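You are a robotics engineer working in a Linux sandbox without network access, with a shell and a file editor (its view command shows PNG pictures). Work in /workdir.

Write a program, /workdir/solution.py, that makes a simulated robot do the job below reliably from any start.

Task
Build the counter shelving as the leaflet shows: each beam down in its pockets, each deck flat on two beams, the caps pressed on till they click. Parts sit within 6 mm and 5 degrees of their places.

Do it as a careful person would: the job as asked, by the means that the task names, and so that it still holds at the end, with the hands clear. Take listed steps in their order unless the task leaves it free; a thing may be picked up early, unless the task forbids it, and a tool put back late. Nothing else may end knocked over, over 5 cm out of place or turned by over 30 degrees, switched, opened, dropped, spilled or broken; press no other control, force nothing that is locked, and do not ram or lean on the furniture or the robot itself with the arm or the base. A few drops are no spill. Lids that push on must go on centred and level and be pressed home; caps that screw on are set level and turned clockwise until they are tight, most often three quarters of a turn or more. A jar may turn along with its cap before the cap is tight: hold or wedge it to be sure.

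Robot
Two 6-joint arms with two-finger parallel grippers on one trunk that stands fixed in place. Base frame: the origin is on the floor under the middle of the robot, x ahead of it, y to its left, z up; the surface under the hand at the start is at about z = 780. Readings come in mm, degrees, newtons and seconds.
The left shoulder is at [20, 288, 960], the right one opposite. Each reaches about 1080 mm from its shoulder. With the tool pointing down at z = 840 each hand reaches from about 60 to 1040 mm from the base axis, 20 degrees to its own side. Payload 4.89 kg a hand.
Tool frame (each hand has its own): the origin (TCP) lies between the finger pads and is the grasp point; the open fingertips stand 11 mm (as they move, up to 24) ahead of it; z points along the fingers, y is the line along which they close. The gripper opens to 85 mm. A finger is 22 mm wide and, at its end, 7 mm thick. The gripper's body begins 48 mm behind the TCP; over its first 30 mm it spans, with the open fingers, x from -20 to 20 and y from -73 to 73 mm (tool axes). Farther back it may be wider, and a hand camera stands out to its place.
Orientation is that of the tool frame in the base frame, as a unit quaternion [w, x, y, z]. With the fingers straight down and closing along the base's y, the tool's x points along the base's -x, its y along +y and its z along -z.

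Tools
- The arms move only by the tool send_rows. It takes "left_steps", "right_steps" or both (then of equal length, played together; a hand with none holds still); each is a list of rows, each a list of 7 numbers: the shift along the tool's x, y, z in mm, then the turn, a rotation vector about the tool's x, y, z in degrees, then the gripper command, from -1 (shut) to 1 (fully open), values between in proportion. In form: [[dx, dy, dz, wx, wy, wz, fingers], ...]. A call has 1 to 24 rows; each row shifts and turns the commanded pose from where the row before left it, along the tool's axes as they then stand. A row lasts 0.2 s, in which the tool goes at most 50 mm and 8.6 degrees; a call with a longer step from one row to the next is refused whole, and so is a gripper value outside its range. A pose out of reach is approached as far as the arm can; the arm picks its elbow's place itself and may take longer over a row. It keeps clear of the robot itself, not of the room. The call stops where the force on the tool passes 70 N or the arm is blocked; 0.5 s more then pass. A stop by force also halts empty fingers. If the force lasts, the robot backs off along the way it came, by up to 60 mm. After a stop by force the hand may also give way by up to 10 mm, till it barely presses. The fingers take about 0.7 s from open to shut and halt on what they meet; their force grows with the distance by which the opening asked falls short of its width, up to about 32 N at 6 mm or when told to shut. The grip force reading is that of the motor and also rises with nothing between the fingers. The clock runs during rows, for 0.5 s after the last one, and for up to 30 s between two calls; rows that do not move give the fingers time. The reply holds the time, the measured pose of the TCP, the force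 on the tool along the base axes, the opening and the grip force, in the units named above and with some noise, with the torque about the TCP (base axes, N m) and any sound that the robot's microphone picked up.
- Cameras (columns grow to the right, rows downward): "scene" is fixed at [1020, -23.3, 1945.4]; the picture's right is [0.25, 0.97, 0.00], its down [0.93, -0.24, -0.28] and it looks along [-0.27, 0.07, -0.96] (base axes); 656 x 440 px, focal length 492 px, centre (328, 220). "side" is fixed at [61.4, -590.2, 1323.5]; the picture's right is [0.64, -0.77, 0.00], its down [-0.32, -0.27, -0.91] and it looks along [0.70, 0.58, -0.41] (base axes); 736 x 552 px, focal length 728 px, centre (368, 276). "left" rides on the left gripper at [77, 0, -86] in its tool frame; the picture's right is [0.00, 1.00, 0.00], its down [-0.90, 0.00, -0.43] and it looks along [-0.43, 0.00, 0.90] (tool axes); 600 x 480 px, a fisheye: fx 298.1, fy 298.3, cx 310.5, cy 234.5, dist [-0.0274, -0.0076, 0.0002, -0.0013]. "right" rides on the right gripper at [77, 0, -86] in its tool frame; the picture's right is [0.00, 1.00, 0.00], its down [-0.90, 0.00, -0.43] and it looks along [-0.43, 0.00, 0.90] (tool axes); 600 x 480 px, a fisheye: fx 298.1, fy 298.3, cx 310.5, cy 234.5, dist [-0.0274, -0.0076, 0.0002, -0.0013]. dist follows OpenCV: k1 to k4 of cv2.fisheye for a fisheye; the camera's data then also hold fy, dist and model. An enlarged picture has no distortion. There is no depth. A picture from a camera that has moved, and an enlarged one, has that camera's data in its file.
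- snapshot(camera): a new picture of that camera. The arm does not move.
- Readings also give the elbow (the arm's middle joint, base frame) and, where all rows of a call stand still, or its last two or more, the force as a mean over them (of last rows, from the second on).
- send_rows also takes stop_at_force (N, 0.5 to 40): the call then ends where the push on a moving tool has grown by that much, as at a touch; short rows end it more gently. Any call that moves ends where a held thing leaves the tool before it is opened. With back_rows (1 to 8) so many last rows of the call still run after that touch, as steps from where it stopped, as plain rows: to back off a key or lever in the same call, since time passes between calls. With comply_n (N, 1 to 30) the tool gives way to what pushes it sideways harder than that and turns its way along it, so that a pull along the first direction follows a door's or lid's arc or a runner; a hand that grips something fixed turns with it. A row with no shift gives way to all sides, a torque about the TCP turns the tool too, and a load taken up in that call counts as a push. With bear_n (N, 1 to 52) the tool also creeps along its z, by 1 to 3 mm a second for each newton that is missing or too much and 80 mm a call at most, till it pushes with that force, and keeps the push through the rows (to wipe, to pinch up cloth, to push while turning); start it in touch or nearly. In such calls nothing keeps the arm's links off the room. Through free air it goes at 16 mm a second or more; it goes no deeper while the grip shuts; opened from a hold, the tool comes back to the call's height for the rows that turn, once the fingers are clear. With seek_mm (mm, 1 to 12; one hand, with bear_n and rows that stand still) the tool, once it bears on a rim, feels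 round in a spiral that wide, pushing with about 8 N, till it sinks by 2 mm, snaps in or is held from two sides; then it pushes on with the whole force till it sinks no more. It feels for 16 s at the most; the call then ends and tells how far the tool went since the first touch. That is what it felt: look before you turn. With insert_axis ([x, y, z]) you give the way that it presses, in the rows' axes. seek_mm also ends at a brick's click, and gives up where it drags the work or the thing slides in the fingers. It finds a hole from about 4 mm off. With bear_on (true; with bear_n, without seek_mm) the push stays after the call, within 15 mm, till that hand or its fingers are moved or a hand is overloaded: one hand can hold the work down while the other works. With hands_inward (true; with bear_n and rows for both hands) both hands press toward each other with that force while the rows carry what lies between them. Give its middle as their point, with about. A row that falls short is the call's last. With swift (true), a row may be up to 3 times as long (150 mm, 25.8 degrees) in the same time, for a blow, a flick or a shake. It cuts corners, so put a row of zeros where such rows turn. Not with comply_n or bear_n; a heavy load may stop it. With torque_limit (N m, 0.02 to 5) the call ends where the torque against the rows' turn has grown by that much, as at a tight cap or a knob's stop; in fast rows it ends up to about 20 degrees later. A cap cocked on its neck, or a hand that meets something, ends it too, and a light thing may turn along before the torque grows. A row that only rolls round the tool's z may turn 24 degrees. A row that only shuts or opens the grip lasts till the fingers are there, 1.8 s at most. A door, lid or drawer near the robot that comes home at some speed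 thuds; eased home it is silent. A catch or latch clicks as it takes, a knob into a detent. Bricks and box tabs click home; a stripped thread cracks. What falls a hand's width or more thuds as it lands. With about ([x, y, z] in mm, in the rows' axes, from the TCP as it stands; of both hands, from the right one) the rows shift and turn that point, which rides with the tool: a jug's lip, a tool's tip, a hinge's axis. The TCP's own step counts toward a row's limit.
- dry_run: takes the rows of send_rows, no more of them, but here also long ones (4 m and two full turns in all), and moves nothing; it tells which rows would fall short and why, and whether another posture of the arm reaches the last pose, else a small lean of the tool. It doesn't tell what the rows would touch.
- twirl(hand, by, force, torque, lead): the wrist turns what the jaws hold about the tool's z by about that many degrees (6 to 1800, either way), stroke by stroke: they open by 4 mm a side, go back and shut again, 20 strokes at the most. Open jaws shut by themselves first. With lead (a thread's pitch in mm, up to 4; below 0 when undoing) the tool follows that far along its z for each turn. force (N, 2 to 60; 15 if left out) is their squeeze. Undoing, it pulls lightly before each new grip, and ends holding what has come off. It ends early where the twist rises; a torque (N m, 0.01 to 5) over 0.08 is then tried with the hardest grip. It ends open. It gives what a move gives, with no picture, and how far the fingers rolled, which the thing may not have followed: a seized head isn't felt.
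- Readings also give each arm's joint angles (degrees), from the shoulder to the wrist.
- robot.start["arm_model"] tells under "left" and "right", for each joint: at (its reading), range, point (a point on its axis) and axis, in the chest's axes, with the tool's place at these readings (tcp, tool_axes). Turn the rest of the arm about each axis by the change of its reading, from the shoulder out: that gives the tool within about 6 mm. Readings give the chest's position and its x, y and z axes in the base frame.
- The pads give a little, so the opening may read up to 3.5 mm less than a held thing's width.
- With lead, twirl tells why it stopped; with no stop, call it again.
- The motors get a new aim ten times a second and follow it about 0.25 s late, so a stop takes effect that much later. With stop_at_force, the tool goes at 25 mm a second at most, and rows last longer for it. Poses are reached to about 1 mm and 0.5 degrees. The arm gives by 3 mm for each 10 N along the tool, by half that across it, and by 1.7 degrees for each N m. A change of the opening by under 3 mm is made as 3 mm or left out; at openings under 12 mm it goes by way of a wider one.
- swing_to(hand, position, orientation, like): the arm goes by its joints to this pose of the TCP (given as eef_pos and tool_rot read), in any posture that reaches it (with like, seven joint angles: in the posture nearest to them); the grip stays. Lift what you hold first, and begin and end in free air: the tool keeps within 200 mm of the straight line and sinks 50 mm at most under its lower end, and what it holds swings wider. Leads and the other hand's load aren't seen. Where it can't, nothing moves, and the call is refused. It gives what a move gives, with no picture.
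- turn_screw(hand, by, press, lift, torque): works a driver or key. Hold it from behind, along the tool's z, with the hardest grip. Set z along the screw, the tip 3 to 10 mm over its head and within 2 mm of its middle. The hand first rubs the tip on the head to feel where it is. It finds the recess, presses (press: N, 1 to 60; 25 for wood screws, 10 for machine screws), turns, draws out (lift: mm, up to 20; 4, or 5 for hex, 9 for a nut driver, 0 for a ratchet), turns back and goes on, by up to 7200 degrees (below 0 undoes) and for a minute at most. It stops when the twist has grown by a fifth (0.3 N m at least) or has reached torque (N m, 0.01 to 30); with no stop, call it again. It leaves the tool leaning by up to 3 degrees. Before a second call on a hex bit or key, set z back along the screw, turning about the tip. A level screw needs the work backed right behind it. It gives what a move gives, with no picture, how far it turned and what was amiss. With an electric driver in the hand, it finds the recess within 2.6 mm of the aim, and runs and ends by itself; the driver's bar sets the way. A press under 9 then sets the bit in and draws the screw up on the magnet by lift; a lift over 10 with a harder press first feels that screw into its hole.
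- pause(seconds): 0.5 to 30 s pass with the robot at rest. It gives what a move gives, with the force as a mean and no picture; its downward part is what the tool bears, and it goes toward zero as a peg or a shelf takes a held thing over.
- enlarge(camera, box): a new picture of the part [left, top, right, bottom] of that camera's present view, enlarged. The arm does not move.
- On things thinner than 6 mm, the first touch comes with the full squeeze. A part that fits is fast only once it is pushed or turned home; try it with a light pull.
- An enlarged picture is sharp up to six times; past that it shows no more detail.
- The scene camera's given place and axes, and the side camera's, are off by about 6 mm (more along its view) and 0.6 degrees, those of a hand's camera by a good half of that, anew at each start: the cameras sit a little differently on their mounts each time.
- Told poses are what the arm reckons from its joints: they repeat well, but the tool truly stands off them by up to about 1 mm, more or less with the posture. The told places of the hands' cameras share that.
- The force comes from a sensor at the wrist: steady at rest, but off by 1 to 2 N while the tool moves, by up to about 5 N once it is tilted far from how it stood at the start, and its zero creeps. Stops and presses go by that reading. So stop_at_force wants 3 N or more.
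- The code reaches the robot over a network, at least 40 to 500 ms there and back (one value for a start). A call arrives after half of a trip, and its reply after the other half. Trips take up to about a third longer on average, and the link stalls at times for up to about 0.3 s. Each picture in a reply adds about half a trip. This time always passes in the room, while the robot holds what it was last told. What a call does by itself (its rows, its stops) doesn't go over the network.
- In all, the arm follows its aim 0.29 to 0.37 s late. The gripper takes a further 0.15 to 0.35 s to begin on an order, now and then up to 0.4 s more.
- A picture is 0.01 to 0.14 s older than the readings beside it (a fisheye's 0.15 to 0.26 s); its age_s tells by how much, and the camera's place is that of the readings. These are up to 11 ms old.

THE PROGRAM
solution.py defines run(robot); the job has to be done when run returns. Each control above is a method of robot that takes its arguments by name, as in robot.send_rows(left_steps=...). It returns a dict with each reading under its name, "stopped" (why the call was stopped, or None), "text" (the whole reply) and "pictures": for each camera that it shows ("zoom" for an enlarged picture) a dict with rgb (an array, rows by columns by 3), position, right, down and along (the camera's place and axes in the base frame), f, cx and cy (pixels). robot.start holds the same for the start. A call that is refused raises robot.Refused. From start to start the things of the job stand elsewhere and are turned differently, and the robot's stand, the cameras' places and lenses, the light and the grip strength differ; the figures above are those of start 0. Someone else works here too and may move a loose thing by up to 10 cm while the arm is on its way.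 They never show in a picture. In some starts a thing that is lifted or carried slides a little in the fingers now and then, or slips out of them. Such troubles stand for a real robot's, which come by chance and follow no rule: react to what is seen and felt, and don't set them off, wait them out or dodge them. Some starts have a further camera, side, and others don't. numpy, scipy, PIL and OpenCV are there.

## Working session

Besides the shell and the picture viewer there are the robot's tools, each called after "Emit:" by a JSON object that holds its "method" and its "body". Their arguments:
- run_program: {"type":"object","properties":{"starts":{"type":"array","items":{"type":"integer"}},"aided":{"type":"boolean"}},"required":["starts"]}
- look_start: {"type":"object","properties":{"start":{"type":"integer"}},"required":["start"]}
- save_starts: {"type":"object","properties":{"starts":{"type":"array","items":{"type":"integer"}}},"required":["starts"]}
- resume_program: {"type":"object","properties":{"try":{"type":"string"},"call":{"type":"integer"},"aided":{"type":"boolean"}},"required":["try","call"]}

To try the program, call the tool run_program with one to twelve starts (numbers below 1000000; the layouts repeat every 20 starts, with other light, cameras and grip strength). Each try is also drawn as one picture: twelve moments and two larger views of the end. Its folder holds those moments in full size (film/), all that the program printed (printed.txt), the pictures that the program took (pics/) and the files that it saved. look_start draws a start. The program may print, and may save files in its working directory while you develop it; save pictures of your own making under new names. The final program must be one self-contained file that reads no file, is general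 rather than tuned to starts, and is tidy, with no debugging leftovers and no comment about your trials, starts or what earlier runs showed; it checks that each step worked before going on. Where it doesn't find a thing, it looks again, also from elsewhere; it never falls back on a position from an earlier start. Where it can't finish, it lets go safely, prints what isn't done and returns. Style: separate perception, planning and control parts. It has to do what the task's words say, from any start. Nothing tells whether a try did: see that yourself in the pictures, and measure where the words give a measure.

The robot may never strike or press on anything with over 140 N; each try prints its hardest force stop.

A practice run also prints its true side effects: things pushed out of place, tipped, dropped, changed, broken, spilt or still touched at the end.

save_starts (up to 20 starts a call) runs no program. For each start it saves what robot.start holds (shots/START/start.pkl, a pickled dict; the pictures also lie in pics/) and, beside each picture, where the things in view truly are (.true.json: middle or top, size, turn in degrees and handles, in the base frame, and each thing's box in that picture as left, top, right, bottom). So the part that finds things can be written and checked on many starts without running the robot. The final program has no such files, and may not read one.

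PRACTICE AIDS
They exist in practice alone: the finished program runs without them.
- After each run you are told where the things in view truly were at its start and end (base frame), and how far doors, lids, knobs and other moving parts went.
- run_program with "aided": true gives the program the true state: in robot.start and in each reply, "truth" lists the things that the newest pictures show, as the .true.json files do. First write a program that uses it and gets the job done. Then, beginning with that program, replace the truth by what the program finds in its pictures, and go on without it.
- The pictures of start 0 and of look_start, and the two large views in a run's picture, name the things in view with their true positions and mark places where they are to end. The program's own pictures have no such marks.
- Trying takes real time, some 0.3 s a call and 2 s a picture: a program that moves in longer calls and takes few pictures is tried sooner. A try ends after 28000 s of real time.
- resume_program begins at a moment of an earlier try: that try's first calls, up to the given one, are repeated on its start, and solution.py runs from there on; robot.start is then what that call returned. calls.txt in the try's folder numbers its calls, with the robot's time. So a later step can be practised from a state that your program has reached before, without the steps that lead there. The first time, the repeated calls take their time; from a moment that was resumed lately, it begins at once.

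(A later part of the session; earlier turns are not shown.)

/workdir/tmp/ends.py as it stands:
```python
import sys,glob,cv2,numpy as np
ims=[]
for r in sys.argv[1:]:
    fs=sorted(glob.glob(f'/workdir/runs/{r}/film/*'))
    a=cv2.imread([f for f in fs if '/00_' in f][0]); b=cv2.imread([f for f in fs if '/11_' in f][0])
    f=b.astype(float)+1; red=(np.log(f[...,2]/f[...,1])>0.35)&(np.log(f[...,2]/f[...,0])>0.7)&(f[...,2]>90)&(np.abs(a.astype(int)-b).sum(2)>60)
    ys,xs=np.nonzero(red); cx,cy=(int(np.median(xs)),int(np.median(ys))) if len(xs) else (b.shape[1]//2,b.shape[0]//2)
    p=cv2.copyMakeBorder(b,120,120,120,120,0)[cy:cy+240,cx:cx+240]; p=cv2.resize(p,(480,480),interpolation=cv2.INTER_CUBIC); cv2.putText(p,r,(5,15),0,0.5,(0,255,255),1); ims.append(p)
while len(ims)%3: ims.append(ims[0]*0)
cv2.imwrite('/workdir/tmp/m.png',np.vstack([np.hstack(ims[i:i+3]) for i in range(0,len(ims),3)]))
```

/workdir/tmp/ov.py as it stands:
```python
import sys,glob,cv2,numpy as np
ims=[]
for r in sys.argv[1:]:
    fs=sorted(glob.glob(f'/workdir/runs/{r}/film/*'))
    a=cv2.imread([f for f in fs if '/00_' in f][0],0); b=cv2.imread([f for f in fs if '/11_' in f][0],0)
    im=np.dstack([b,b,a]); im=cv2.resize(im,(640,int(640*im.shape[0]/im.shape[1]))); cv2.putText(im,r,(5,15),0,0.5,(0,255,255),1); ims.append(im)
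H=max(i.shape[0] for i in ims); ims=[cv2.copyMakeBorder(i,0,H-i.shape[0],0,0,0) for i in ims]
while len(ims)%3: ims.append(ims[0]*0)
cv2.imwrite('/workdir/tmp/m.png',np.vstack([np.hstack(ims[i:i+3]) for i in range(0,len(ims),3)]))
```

Emit:
{"method": "run_program", "body": {"starts": [348,349,350,351,353,355]}}

```text
start 348: the program ran to its end; ended at 2001 s after 896 calls; force stops 0; side effects: none; picture: runs/068_start348/film.png
truly, at the start (base frame, mm): shelving post middle [974.0, -42.0, 789.0], turned -122.0 degrees; shelving post middle [948.0, -150.0, 794.0], turned -113.0 degrees; shelving post middle [976.0, -242.0, 905.0], turned -6.0 degrees; shelving post middle [894.0, -352.0, 793.0], turned 101.0 degrees; shelving beam middle [780.0, -230.0, 799.0], turned -90.0 degrees; shelving beam middle [747.0, -230.0, 799.0], turned -90.0 degrees; shelving beam middle [714.0, -230.0, 799.0], turned -90.0 degrees; shelving beam middle [681.0, -230.0, 799.0], turned -90.0 degrees; shelving beam middle [648.0, -230.0, 799.0], turned -90.0 degrees; shelving beam middle [615.0, -230.0, 799.0], turned -90.0 degrees; shelving deck middle [649.0, 425.0, 806.0], turned -90.0 degrees; shelving deck middle [765.0, 425.0, 806.0], turned -90.0 degrees; shelving deck middle [981.0, 436.0, 803.0], turned 37.0 degrees; post cap middle [581.0, 315.0, 789.0], turned -111.0 degrees; post cap middle [688.0, 269.0, 797.0], turned 155.0 degrees; post cap middle [635.0, -82.0, 797.0], turned -90.0 degrees
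truly, at the end (base frame, mm): shelving post middle [618.0, -10.0, 921.0], turned 90.0 degrees; shelving post middle [619.0, 209.0, 921.0], turned 90.0 degrees; shelving post middle [699.0, -10.0, 921.0], turned 90.0 degrees; shelving post middle [699.0, 209.0, 921.0], turned 90.0 degrees; shelving beam middle [618.0, 100.0, 944.0], turned -90.0 degrees; shelving beam middle [699.0, 101.0, 1019.0], turned 90.0 degrees; shelving beam middle [699.0, 100.0, 869.0], turned -90.0 degrees; shelving beam middle [699.0, 99.0, 944.0], turned 90.0 degrees; shelving beam middle [619.0, 100.0, 869.0], turned -90.0 degrees; shelving beam middle [619.0, 99.0, 1019.0], turned -90.0 degrees; shelving deck middle [659.0, 100.0, 967.0], turned -90.0 degrees; shelving deck middle [660.0, 100.0, 892.0], turned -90.0 degrees; shelving deck middle [660.0, 99.0, 1042.0], turned 90.0 degrees; post cap middle [618.0, -10.0, 1043.0], turned -90.0 degrees; post cap middle [619.0, 209.0, 1043.0], turned -90.0 degrees; post cap middle [699.0, -10.0, 1043.0], turned -90.0 degrees
The shelving is built.

start 349: the program ran to its end; ended at 1585 s after 731 calls; force stops 0; side effects: none; picture: runs/068_start349/film.png
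truly, at the start (base frame, mm): shelving post middle [712.0, -173.0, 829.0], turned -115.0 degrees; shelving post middle [816.0, -256.0, 826.0], turned 75.0 degrees; shelving post middle [981.0, -3.0, 789.0], turned 31.0 degrees; shelving post middle [773.0, -262.0, 821.0], turned -153.0 degrees; shelving beam middle [780.0, -280.0, 799.0], turned -90.0 degrees; shelving beam middle [747.0, -280.0, 799.0], turned -90.0 degrees; shelving beam middle [714.0, -280.0, 799.0], turned -90.0 degrees; shelving beam middle [681.0, -280.0, 799.0], turned -90.0 degrees; shelving beam middle [811.0, -283.0, 799.0], turned 88.0 degrees; shelving beam middle [615.0, -280.0, 799.0], turned -90.0 degrees; shelving deck middle [649.0, 375.0, 806.0], turned -90.0 degrees; shelving deck middle [765.0, 375.0, 806.0], turned -90.0 degrees; shelving deck middle [900.0, 390.0, 806.0], turned 108.0 degrees; post cap middle [580.0, 256.0, 793.0], turned 118.0 degrees; post cap middle [637.0, 251.0, 797.0], turned -44.0 degrees; post cap middle [635.0, -130.0, 797.0], turned -91.0 degrees
truly, at the end (base frame, mm): shelving post middle [698.0, -60.0, 921.0], turned 90.0 degrees; shelving post middle [699.0, 159.0, 921.0], turned -90.0 degrees; shelving post middle [618.0, -60.0, 921.0], turned 90.0 degrees; shelving post middle [619.0, 159.0, 921.0], turned 90.0 degrees; shelving beam middle [699.0, 50.0, 1019.0], turned 90.0 degrees; shelving beam middle [619.0, 50.0, 944.0], turned -90.0 degrees; shelving beam middle [618.0, 50.0, 869.0], turned -91.0 degrees; shelving beam middle [699.0, 49.0, 944.0], turned -90.0 degrees; shelving beam middle [698.0, 48.0, 869.0], turned 90.0 degrees; shelving beam middle [618.0, 50.0, 1019.0], turned -90.0 degrees; shelving deck middle [659.0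, 49.0, 967.0], turned -90.0 degrees; shelving deck middle [659.0, 50.0, 1042.0], turned -91.0 degrees; shelving deck middle [658.0, 49.0, 892.0], turned 90.0 degrees; post cap middle [618.0, -59.0, 1043.0], turned 89.0 degrees; post cap middle [699.0, 158.0, 1043.0], turned -90.0 degrees; post cap middle [698.0, -60.0, 1043.0], turned -91.0 degrees
The shelving is built.

start 350: the program ran to its end; ended at 2222 s after 936 calls; force stops 0; side effects: none; picture: runs/068_start350/film.png
truly, at the start (base frame, mm): shelving post middle [797.0, -368.0, 822.0], turned 25.0 degrees; shelving post middle [986.0, -267.0, 789.0], turned -116.0 degrees; shelving post middle [970.0, -479.0, 792.0], turned -159.0 degrees; shelving post middle [927.0, -105.0, 805.0], turned -53.0 degrees; shelving beam middle [781.0, -380.0, 799.0], turned -90.0 degrees; shelving beam middle [748.0, -380.0, 799.0], turned -90.0 degrees; shelving beam middle [714.0, -380.0, 799.0], turned -90.0 degrees; shelving beam middle [681.0, -380.0, 799.0], turned -90.0 degrees; shelving beam middle [648.0, -380.0, 799.0], turned -90.0 degrees; shelving beam middle [615.0, -380.0, 799.0], turned -90.0 degrees; shelving deck middle [653.0, 336.0, 806.0], turned -104.0 degrees; shelving deck middle [786.0, 344.0, 803.0], turned 91.0 degrees; shelving deck middle [913.0, 319.0, 806.0], turned 88.0 degrees; post cap middle [788.0, 211.0, 797.0], turned -42.0 degrees; post cap middle [574.0, 139.0, 790.0], turned -64.0 degrees; post cap middle [635.0, -232.0, 797.0], turned -90.0 degrees
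truly, at the end (base frame, mm): shelving post middle [698.0, 60.0, 921.0], turned -90.0 degrees; shelving post middle [618.0, 60.0, 921.0], turned 90.0 degrees; shelving post middle [699.0, -159.0, 921.0], turned 91.0 degrees; shelving post middle [619.0, -159.0, 921.0], turned 90.0 degrees; shelving beam middle [619.0, -49.0, 1019.0], turned -90.0 degrees; shelving beam middle [699.0, -48.0, 1019.0], turned -90.0 degrees; shelving beam middle [699.0, -49.0, 944.0], turned -90.0 degrees; shelving beam middle [698.0, -49.0, 869.0], turned 90.0 degrees; shelving beam middle [618.0, -50.0, 869.0], turned 90.0 degrees; shelving beam middle [619.0, -49.0, 944.0], turned -90.0 degrees; shelving deck middle [659.0, -50.0, 1042.0], turned -90.0 degrees; shelving deck middle [659.0, -49.0, 892.0], turned 90.0 degrees; shelving deck middle [658.0, -50.0, 967.0], turned 90.0 degrees; post cap middle [699.0, -158.0, 1043.0], turned -89.0 degrees; post cap middle [619.0, -159.0, 1043.0], turned 90.0 degrees; post cap middle [699.0, 60.0, 1043.0], turned -90.0 degrees
The shelving is built.

start 351: the program ran to its end; ended at 1605 s after 746 calls; force stops 0; side effects: none; picture: runs/068_start351/film.png
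truly, at the start (base frame, mm): shelving post middle [735.0, -232.0, 821.0], turned 93.0 degrees; shelving post middle [998.0, -196.0, 787.0], turned 19.0 degrees; shelving post middle [951.0, -247.0, 905.0], turned 103.0 degrees; shelving post middle [925.0, -377.0, 795.0], turned -96.0 degrees; shelving beam middle [768.0, -277.0, 798.0], turned -90.0 degrees; shelving beam middle [747.0, -279.0, 799.0], turned -90.0 degrees; shelving beam middle [714.0, -279.0, 799.0], turned -90.0 degrees; shelving beam middle [681.0, -280.0, 799.0], turned -90.0 degrees; shelving beam middle [648.0, -280.0, 799.0], turned -90.0 degrees; shelving beam middle [571.0, -273.0, 786.0], turned -81.0 degrees; shelving deck middle [649.0, 375.0, 806.0], turned -90.0 degrees; shelving deck middle [759.0, 376.0, 806.0], turned -89.0 degrees; shelving deck middle [947.0, 408.0, 803.0], turned -151.0 degrees; post cap middle [621.0, 249.0, 797.0], turned -87.0 degrees; post cap middle [685.0, 249.0, 797.0], turned 15.0 degrees; post cap middle [636.0, -132.0, 797.0], turned -90.0 degrees
truly, at the end (base frame, mm): shelving post middle [695.0, -61.0, 921.0], turned -91.0 degrees; shelving post middle [615.0, -59.0, 921.0], turned 89.0 degrees; shelving post middle [697.0, 159.0, 921.0], turned 89.0 degrees; shelving post middle [617.0, 159.0, 921.0], turned 89.0 degrees; shelving beam middle [616.0, 51.0, 1019.0], turned 90.0 degrees; shelving beam middle [696.0, 50.0, 1019.0], turned 89.0 degrees; shelving beam middle [616.0, 49.0, 869.0], turned 90.0 degrees; shelving beam middle [616.0, 50.0, 944.0], turned -90.0 degrees; shelving beam middle [696.0, 49.0, 944.0], turned -91.0 degrees; shelving beam middle [696.0, 48.0, 869.0], turned 89.0 degrees; shelving deck middle [657.0,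 50.0, 1042.0], turned -91.0 degrees; shelving deck middle [657.0, 50.0, 967.0], turned -91.0 degrees; shelving deck middle [657.0, 49.0, 892.0], turned -91.0 degrees; post cap middle [615.0, -57.0, 1043.0], turned -92.0 degrees; post cap middle [695.0, -60.0, 1043.0], turned 89.0 degrees; post cap middle [697.0, 158.0, 1043.0], turned -90.0 degrees
The shelving is built.

start 353: the program ran to its end; ended at 1726 s after 789 calls; force stops 0; side effects: none; picture: runs/068_start353/film.png
truly, at the start (base frame, mm): shelving post middle [974.0, -208.0, 913.0], turned -74.0 degrees; shelving post middle [918.0, -393.0, 795.0], turned 128.0 degrees; shelving post middle [1036.0, -100.0, 789.0], turned 44.0 degrees; shelving post middle [811.0, -186.0, 816.0], turned -124.0 degrees; shelving beam middle [830.0, -280.0, 799.0], turned -90.0 degrees; shelving beam middle [797.0, -280.0, 799.0], turned -90.0 degrees; shelving beam middle [764.0, -280.0, 799.0], turned -90.0 degrees; shelving beam middle [731.0, -280.0, 799.0], turned -90.0 degrees; shelving beam middle [698.0, -280.0, 799.0], turned -90.0 degrees; shelving beam middle [665.0, -280.0, 799.0], turned -90.0 degrees; shelving deck middle [699.0, 375.0, 806.0], turned -90.0 degrees; shelving deck middle [815.0, 375.0, 806.0], turned -90.0 degrees; shelving deck middle [968.0, 360.0, 803.0], turned 166.0 degrees; post cap middle [628.0, 248.0, 790.0], turned 73.0 degrees; post cap middle [698.0, 236.0, 797.0], turned -88.0 degrees; post cap middle [681.0, -132.0, 797.0], turned -100.0 degrees
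truly, at the end (base frame, mm): shelving post middle [749.0, 159.0, 921.0], turned -91.0 degrees; shelving post middle [669.0, 160.0, 921.0], turned 90.0 degrees; shelving post middle [667.0, -59.0, 921.0], turned 90.0 degrees; shelving post middle [747.0, -60.0, 921.0], turned 89.0 degrees; shelving beam middle [748.0, 50.0, 869.0], turned -91.0 degrees; shelving beam middle [748.0, 50.0, 1019.0], turned 89.0 degrees; shelving beam middle [668.0, 50.0, 869.0], turned 89.0 degrees; shelving beam middle [668.0, 52.0, 944.0], turned -91.0 degrees; shelving beam middle [748.0, 50.0, 944.0], turned 89.0 degrees; shelving beam middle [668.0, 50.0, 1019.0], turned 89.0 degrees; shelving deck middle [708.0, 50.0, 967.0], turned -91.0 degrees; shelving deck middle [709.0, 49.0, 892.0], turned -90.0 degrees; shelving deck middle [708.0, 50.0, 1042.0], turned -91.0 degrees; post cap middle [667.0, -59.0, 1043.0], turned -90.0 degrees; post cap middle [749.0, 159.0, 1043.0], turned -91.0 degrees; post cap middle [747.0, -60.0, 1043.0], turned 90.0 degrees
The shelving is built.

start 355: the program ran to its end; ended at 1801 s after 738 calls; force stops 0; side effects: none; picture: runs/068_start355/film.png
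truly, at the start (base frame, mm): shelving post middle [853.0, -243.0, 808.0], turned 120.0 degrees; shelving post middle [815.0, -402.0, 824.0], turned 47.0 degrees; shelving post middle [714.0, -412.0, 817.0], turned 68.0 degrees; shelving post middle [1003.0, -198.0, 787.0], turned -2.0 degrees; shelving beam middle [780.0, -379.0, 799.0], turned -90.0 degrees; shelving beam middle [748.0, -379.0, 799.0], turned -90.0 degrees; shelving beam middle [714.0, -380.0, 799.0], turned -90.0 degrees; shelving beam middle [681.0, -380.0, 799.0], turned -90.0 degrees; shelving beam middle [648.0, -380.0, 799.0], turned -90.0 degrees; shelving beam middle [615.0, -380.0, 799.0], turned -90.0 degrees; shelving deck middle [646.0, 275.0, 806.0], turned -90.0 degrees; shelving deck middle [766.0, 368.0, 803.0], turned -78.0 degrees; shelving deck middle [949.0, 282.0, 803.0], turned -28.0 degrees; post cap middle [633.0, 132.0, 797.0], turned -89.0 degrees; post cap middle [671.0, 144.0, 797.0], turned -47.0 degrees; post cap middle [634.0, -232.0, 797.0], turned -90.0 degrees
truly, at the end (base frame, mm): shelving post middle [697.0, 60.0, 921.0], turned -90.0 degrees; shelving post middle [697.0, -160.0, 921.0], turned -90.0 degrees; shelving post middle [617.0, 59.0, 921.0], turned -90.0 degrees; shelving post middle [617.0, -159.0, 921.0], turned 90.0 degrees; shelving beam middle [617.0, -51.0, 944.0], turned -90.0 degrees; shelving beam middle [697.0, -51.0, 869.0], turned 90.0 degrees; shelving beam middle [697.0, -51.0, 1019.0], turned -90.0 degrees; shelving beam middle [617.0, -49.0, 869.0], turned 90.0 degrees; shelving beam middle [697.0, -49.0, 944.0], turned -90.0 degrees; shelving beam middle [617.0, -49.0, 1019.0], turned -90.0 degrees; shelving deck middle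 [658.0, -50.0, 967.0], turned -90.0 degrees; shelving deck middle [658.0, -50.0, 892.0], turned -90.0 degrees; shelving deck middle [657.0, -50.0, 1042.0], turned -90.0 degrees; post cap middle [617.0, 59.0, 1043.0], turned -90.0 degrees; post cap middle [697.0, -160.0, 1043.0], turned 90.0 degrees; post cap middle [697.0, 60.0, 1043.0], turned -91.0 degrees
The shelving is built.
```

```bash
cd /workdir; cmp solution.py runs/068_start355/solution.py && echo same; R="067_start332 067_start334 068_start348 068_start349 068_start350 068_start351 068_start353 068_start355"; python3 tmp/ov.py $R; cp tmp/m.png tmp/m1.png; python3 tmp/ends.py $R; cp tmp/m.png tmp/m2.png
```

```text
same
```

View /workdir/tmp/m1.png

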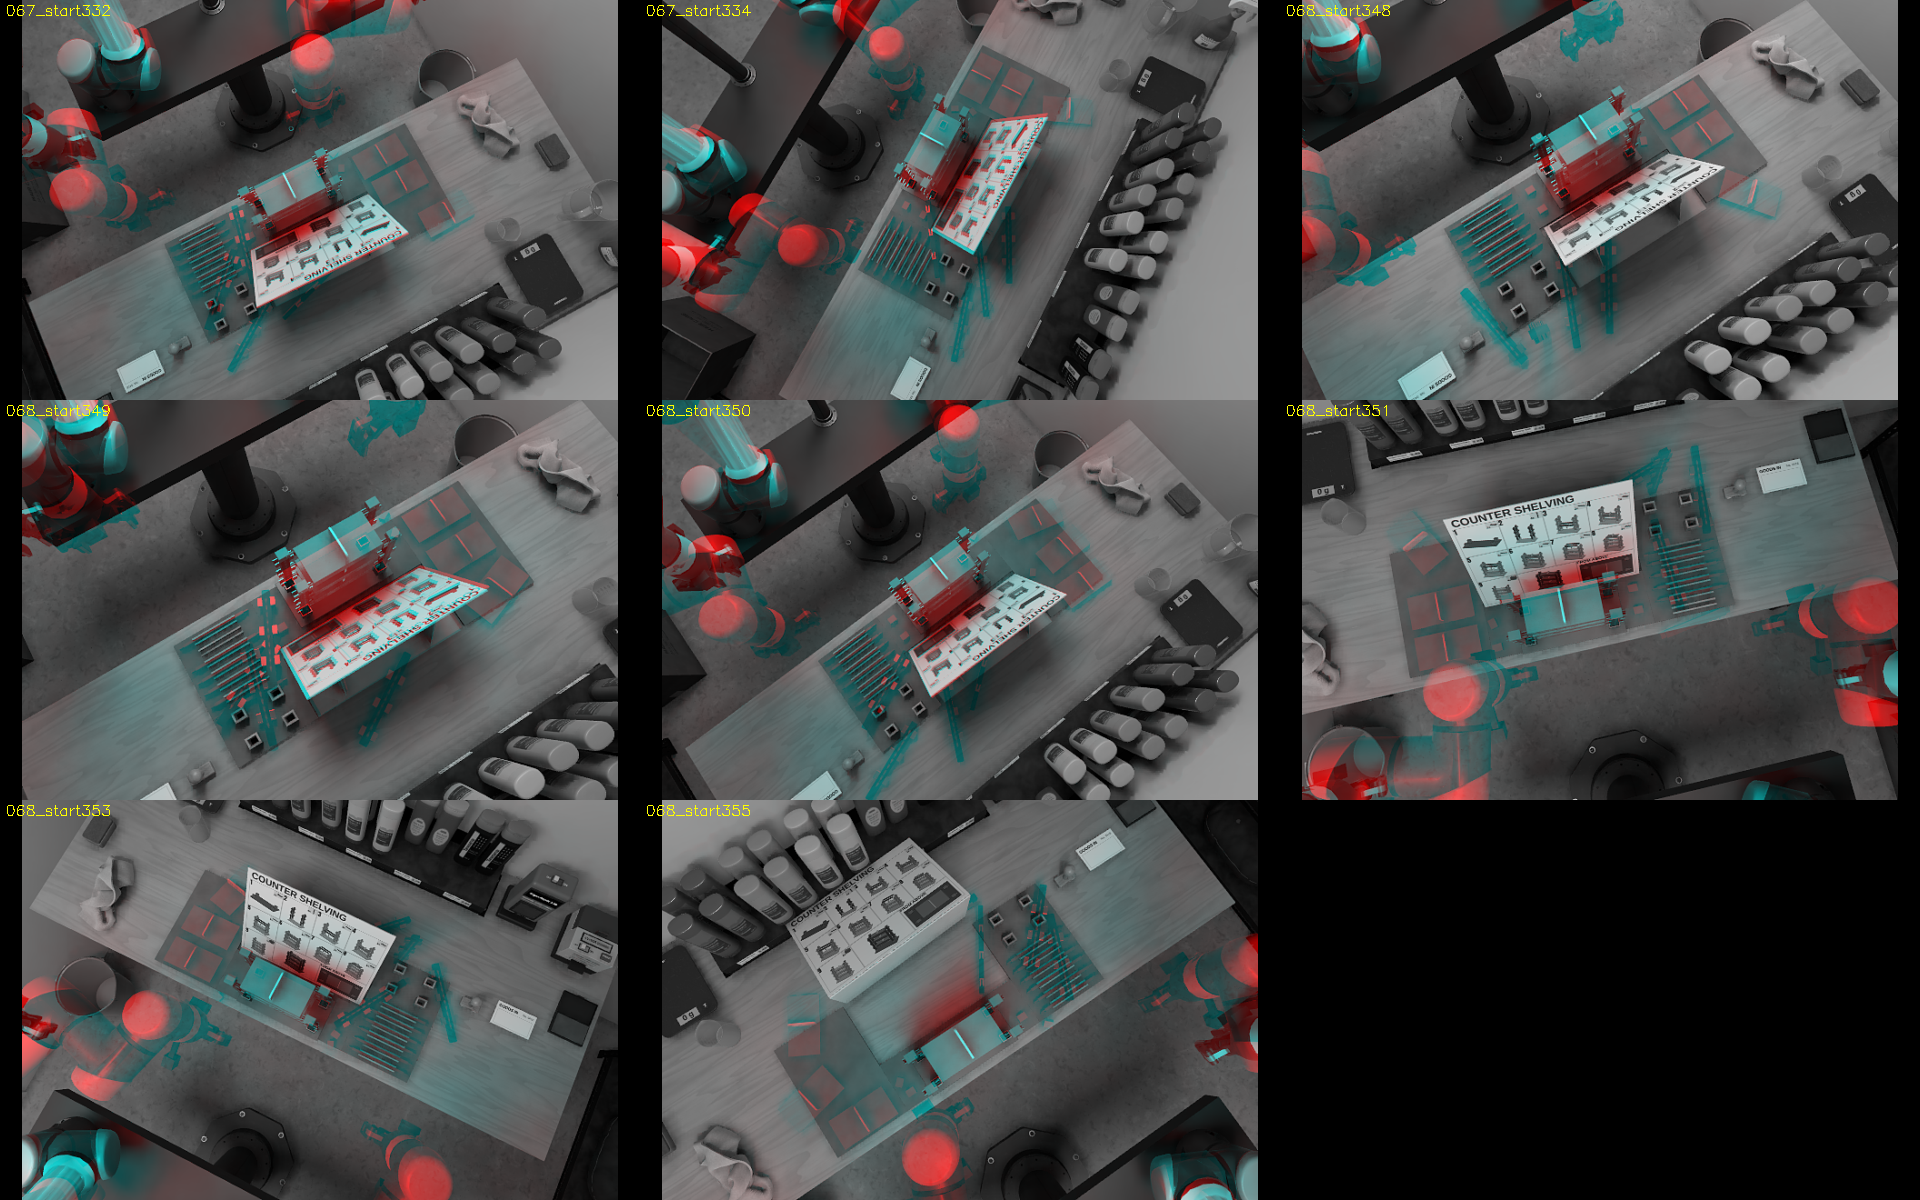

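View /workdir/tmp/m2.png

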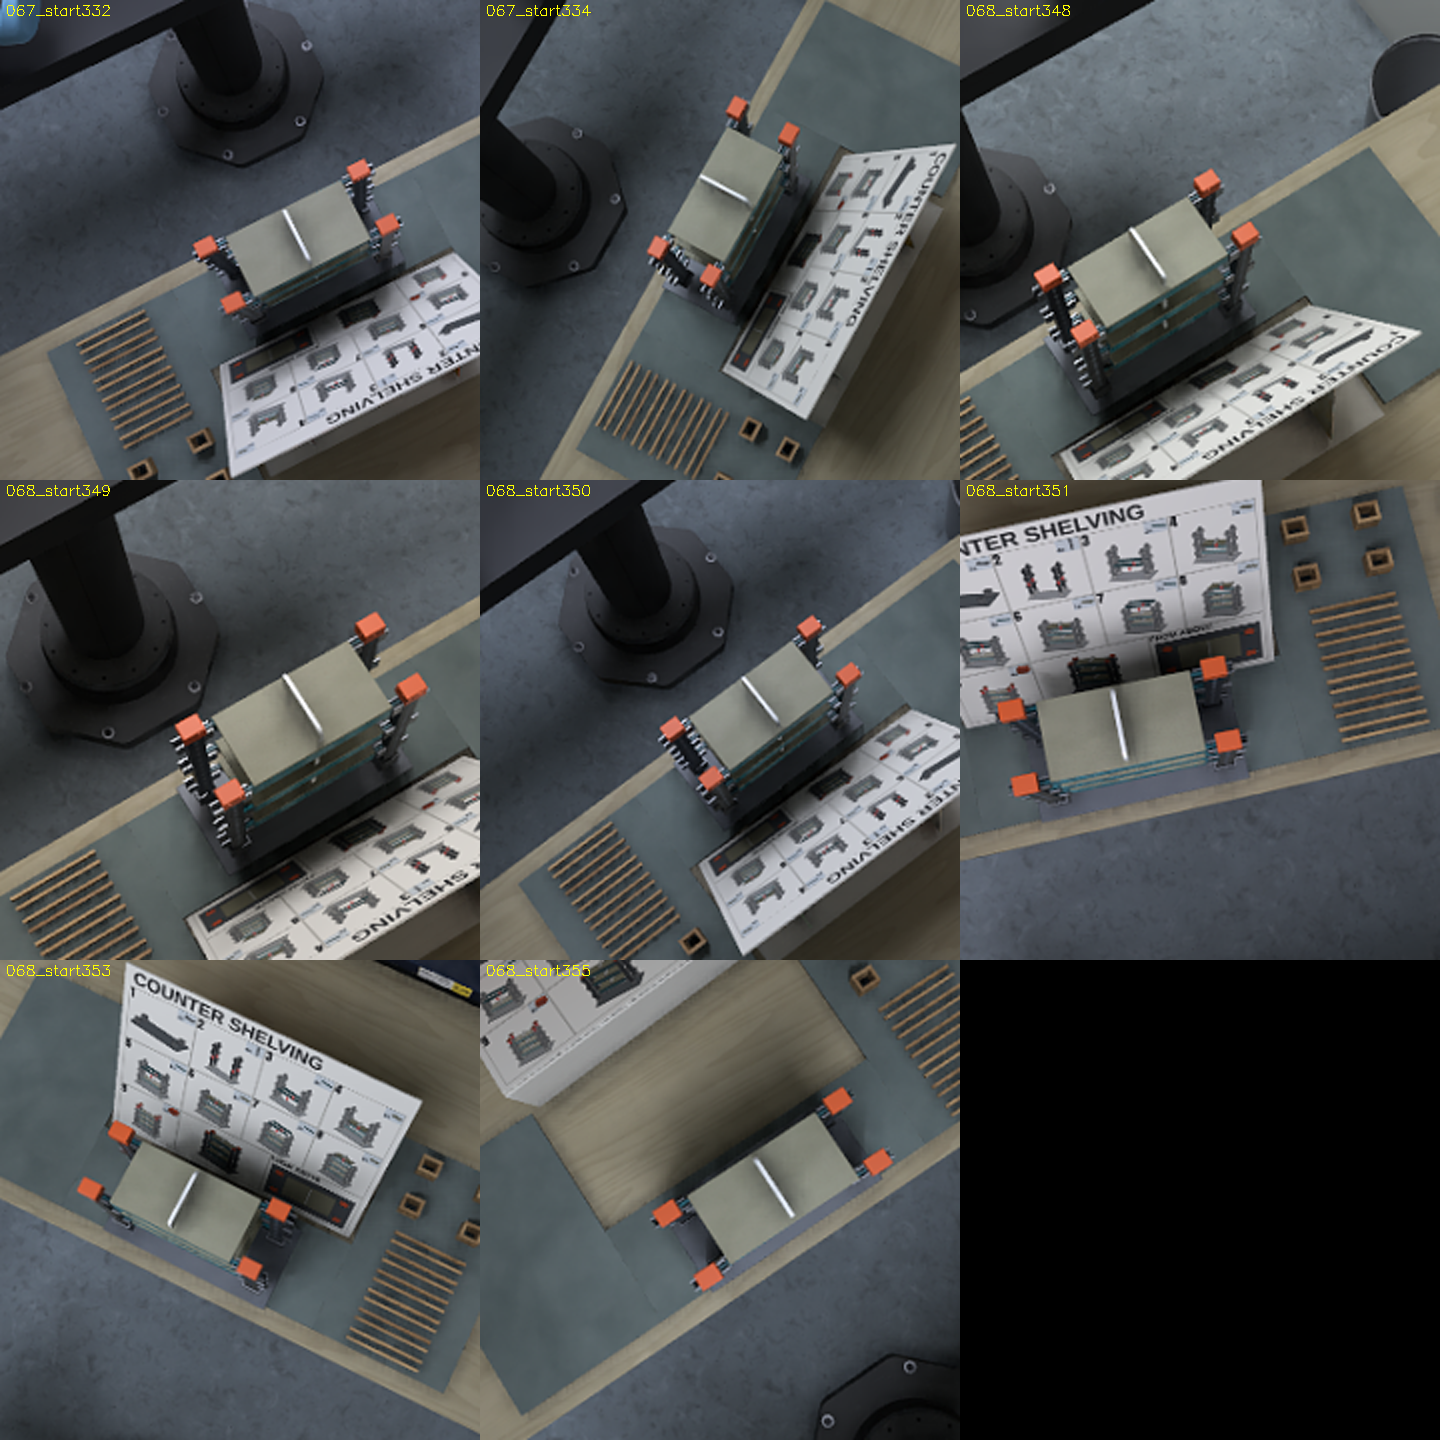

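```bash
cd /workdir; ls; cmp solution.py tmp/solution_068.py && echo same_as_068; wc solution.py; free -m; nproc; ls -d */ | head -50
```

```text
__pycache__
pics
runs
shots
solution.py
src
start0
tmp
same_as_068
  3338  21769 173246 solution.py
               total        used        free      shared  buff/cache   available
Mem:            3984         389        3506          13         357        3595
Swap:              0           0           0
2
__pycache__/
pics/
runs/
shots/
src/
start0/
tmp/
```

```bash
cd /workdir; ls runs | tail -30; ls src tmp | head -150
```

```text
063_start314
063_start315
064_start291
064_start294
065_start316
065_start317
065_start318
065_start319
065_start320
065_start321
066_start322
066_start323
066_start324
066_start325
066_start326
066_start327
067_start328
067_start329
067_start330
067_start331
067_start332
067_start333
067_start334
067_start335
068_start348
068_start349
068_start350
068_start351
068_start353
068_start355
src:
a_geometry.py
b_kinematics.py
c_shapes.py
d_camera.py
e_fit.py
f_find.py
g_paths.py
h_plans.py
h_shifts.py
i_views.py
k_arm.py
m_watch.py
n_handle.py
p_job.py

tmp:
ba0.py
ba1.py
build.sh
c1.py
c2.pkl
c2.py
c3.py
c4.py
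c4.sh
cal
cap_new.txt
cap_old.txt
chk.py
data.py
dev.py
e.py
e1.py
e2.py
e3.py
e4.py
e40.py
e41.py
e42.py
e43.py
e44.py
e45.py
e46.py
e47.py
e48.py
e49.py
e5.py
e50.py
e6.py
e7.py
e8.py
ed.py
ed15.py
ed17.py
ed18.py
ed19.py
ed20.py
ed30.py
ed31.py
edit1.py
edit2.py
edit3.py
ends.py
epi.pkl
exp_base.py
final.py
final_out.py
header.txt
kin0.py
lib.py
lib.sh
lp.py
m.png
m1.png
m2.png
m3.png
m_007_start0.png
m_007_start19.png
mem.txt
mont.py
o.png
o0.txt
o1.png
o1.txt
o7.txt
ov.py
plan0.py
plan1.py
plan1_13.txt
plan1_all.txt
plan1_new.txt
plan2.py
plan2.txt
plan2_new.txt
plan3.py
pp.py
replay.py
s1.py
s2.py
s2a.txt
s3.py
show.sh
solution_061.py
solution_062.py
solution_063.py
solution_065.py
solution_068.py
src_026
src_028
src_029
src_030
src_030pre
src_041
src_042
src_044
src_046
src_051
src_056
src_059
src_060
src_062
src_063
src_065
src_068
sum.sh
t1.py
t10.py
t11.py
t12.py
t13.py
t14.py
t15.py
t16.py
t17.py
t18.py
t19.py
t2.py
t20.py
t21.py
t22.py
t23.py
t24.py
t3.py
t4.py
t5.py
t6.py
t7.py
t8.py
t9.py
```

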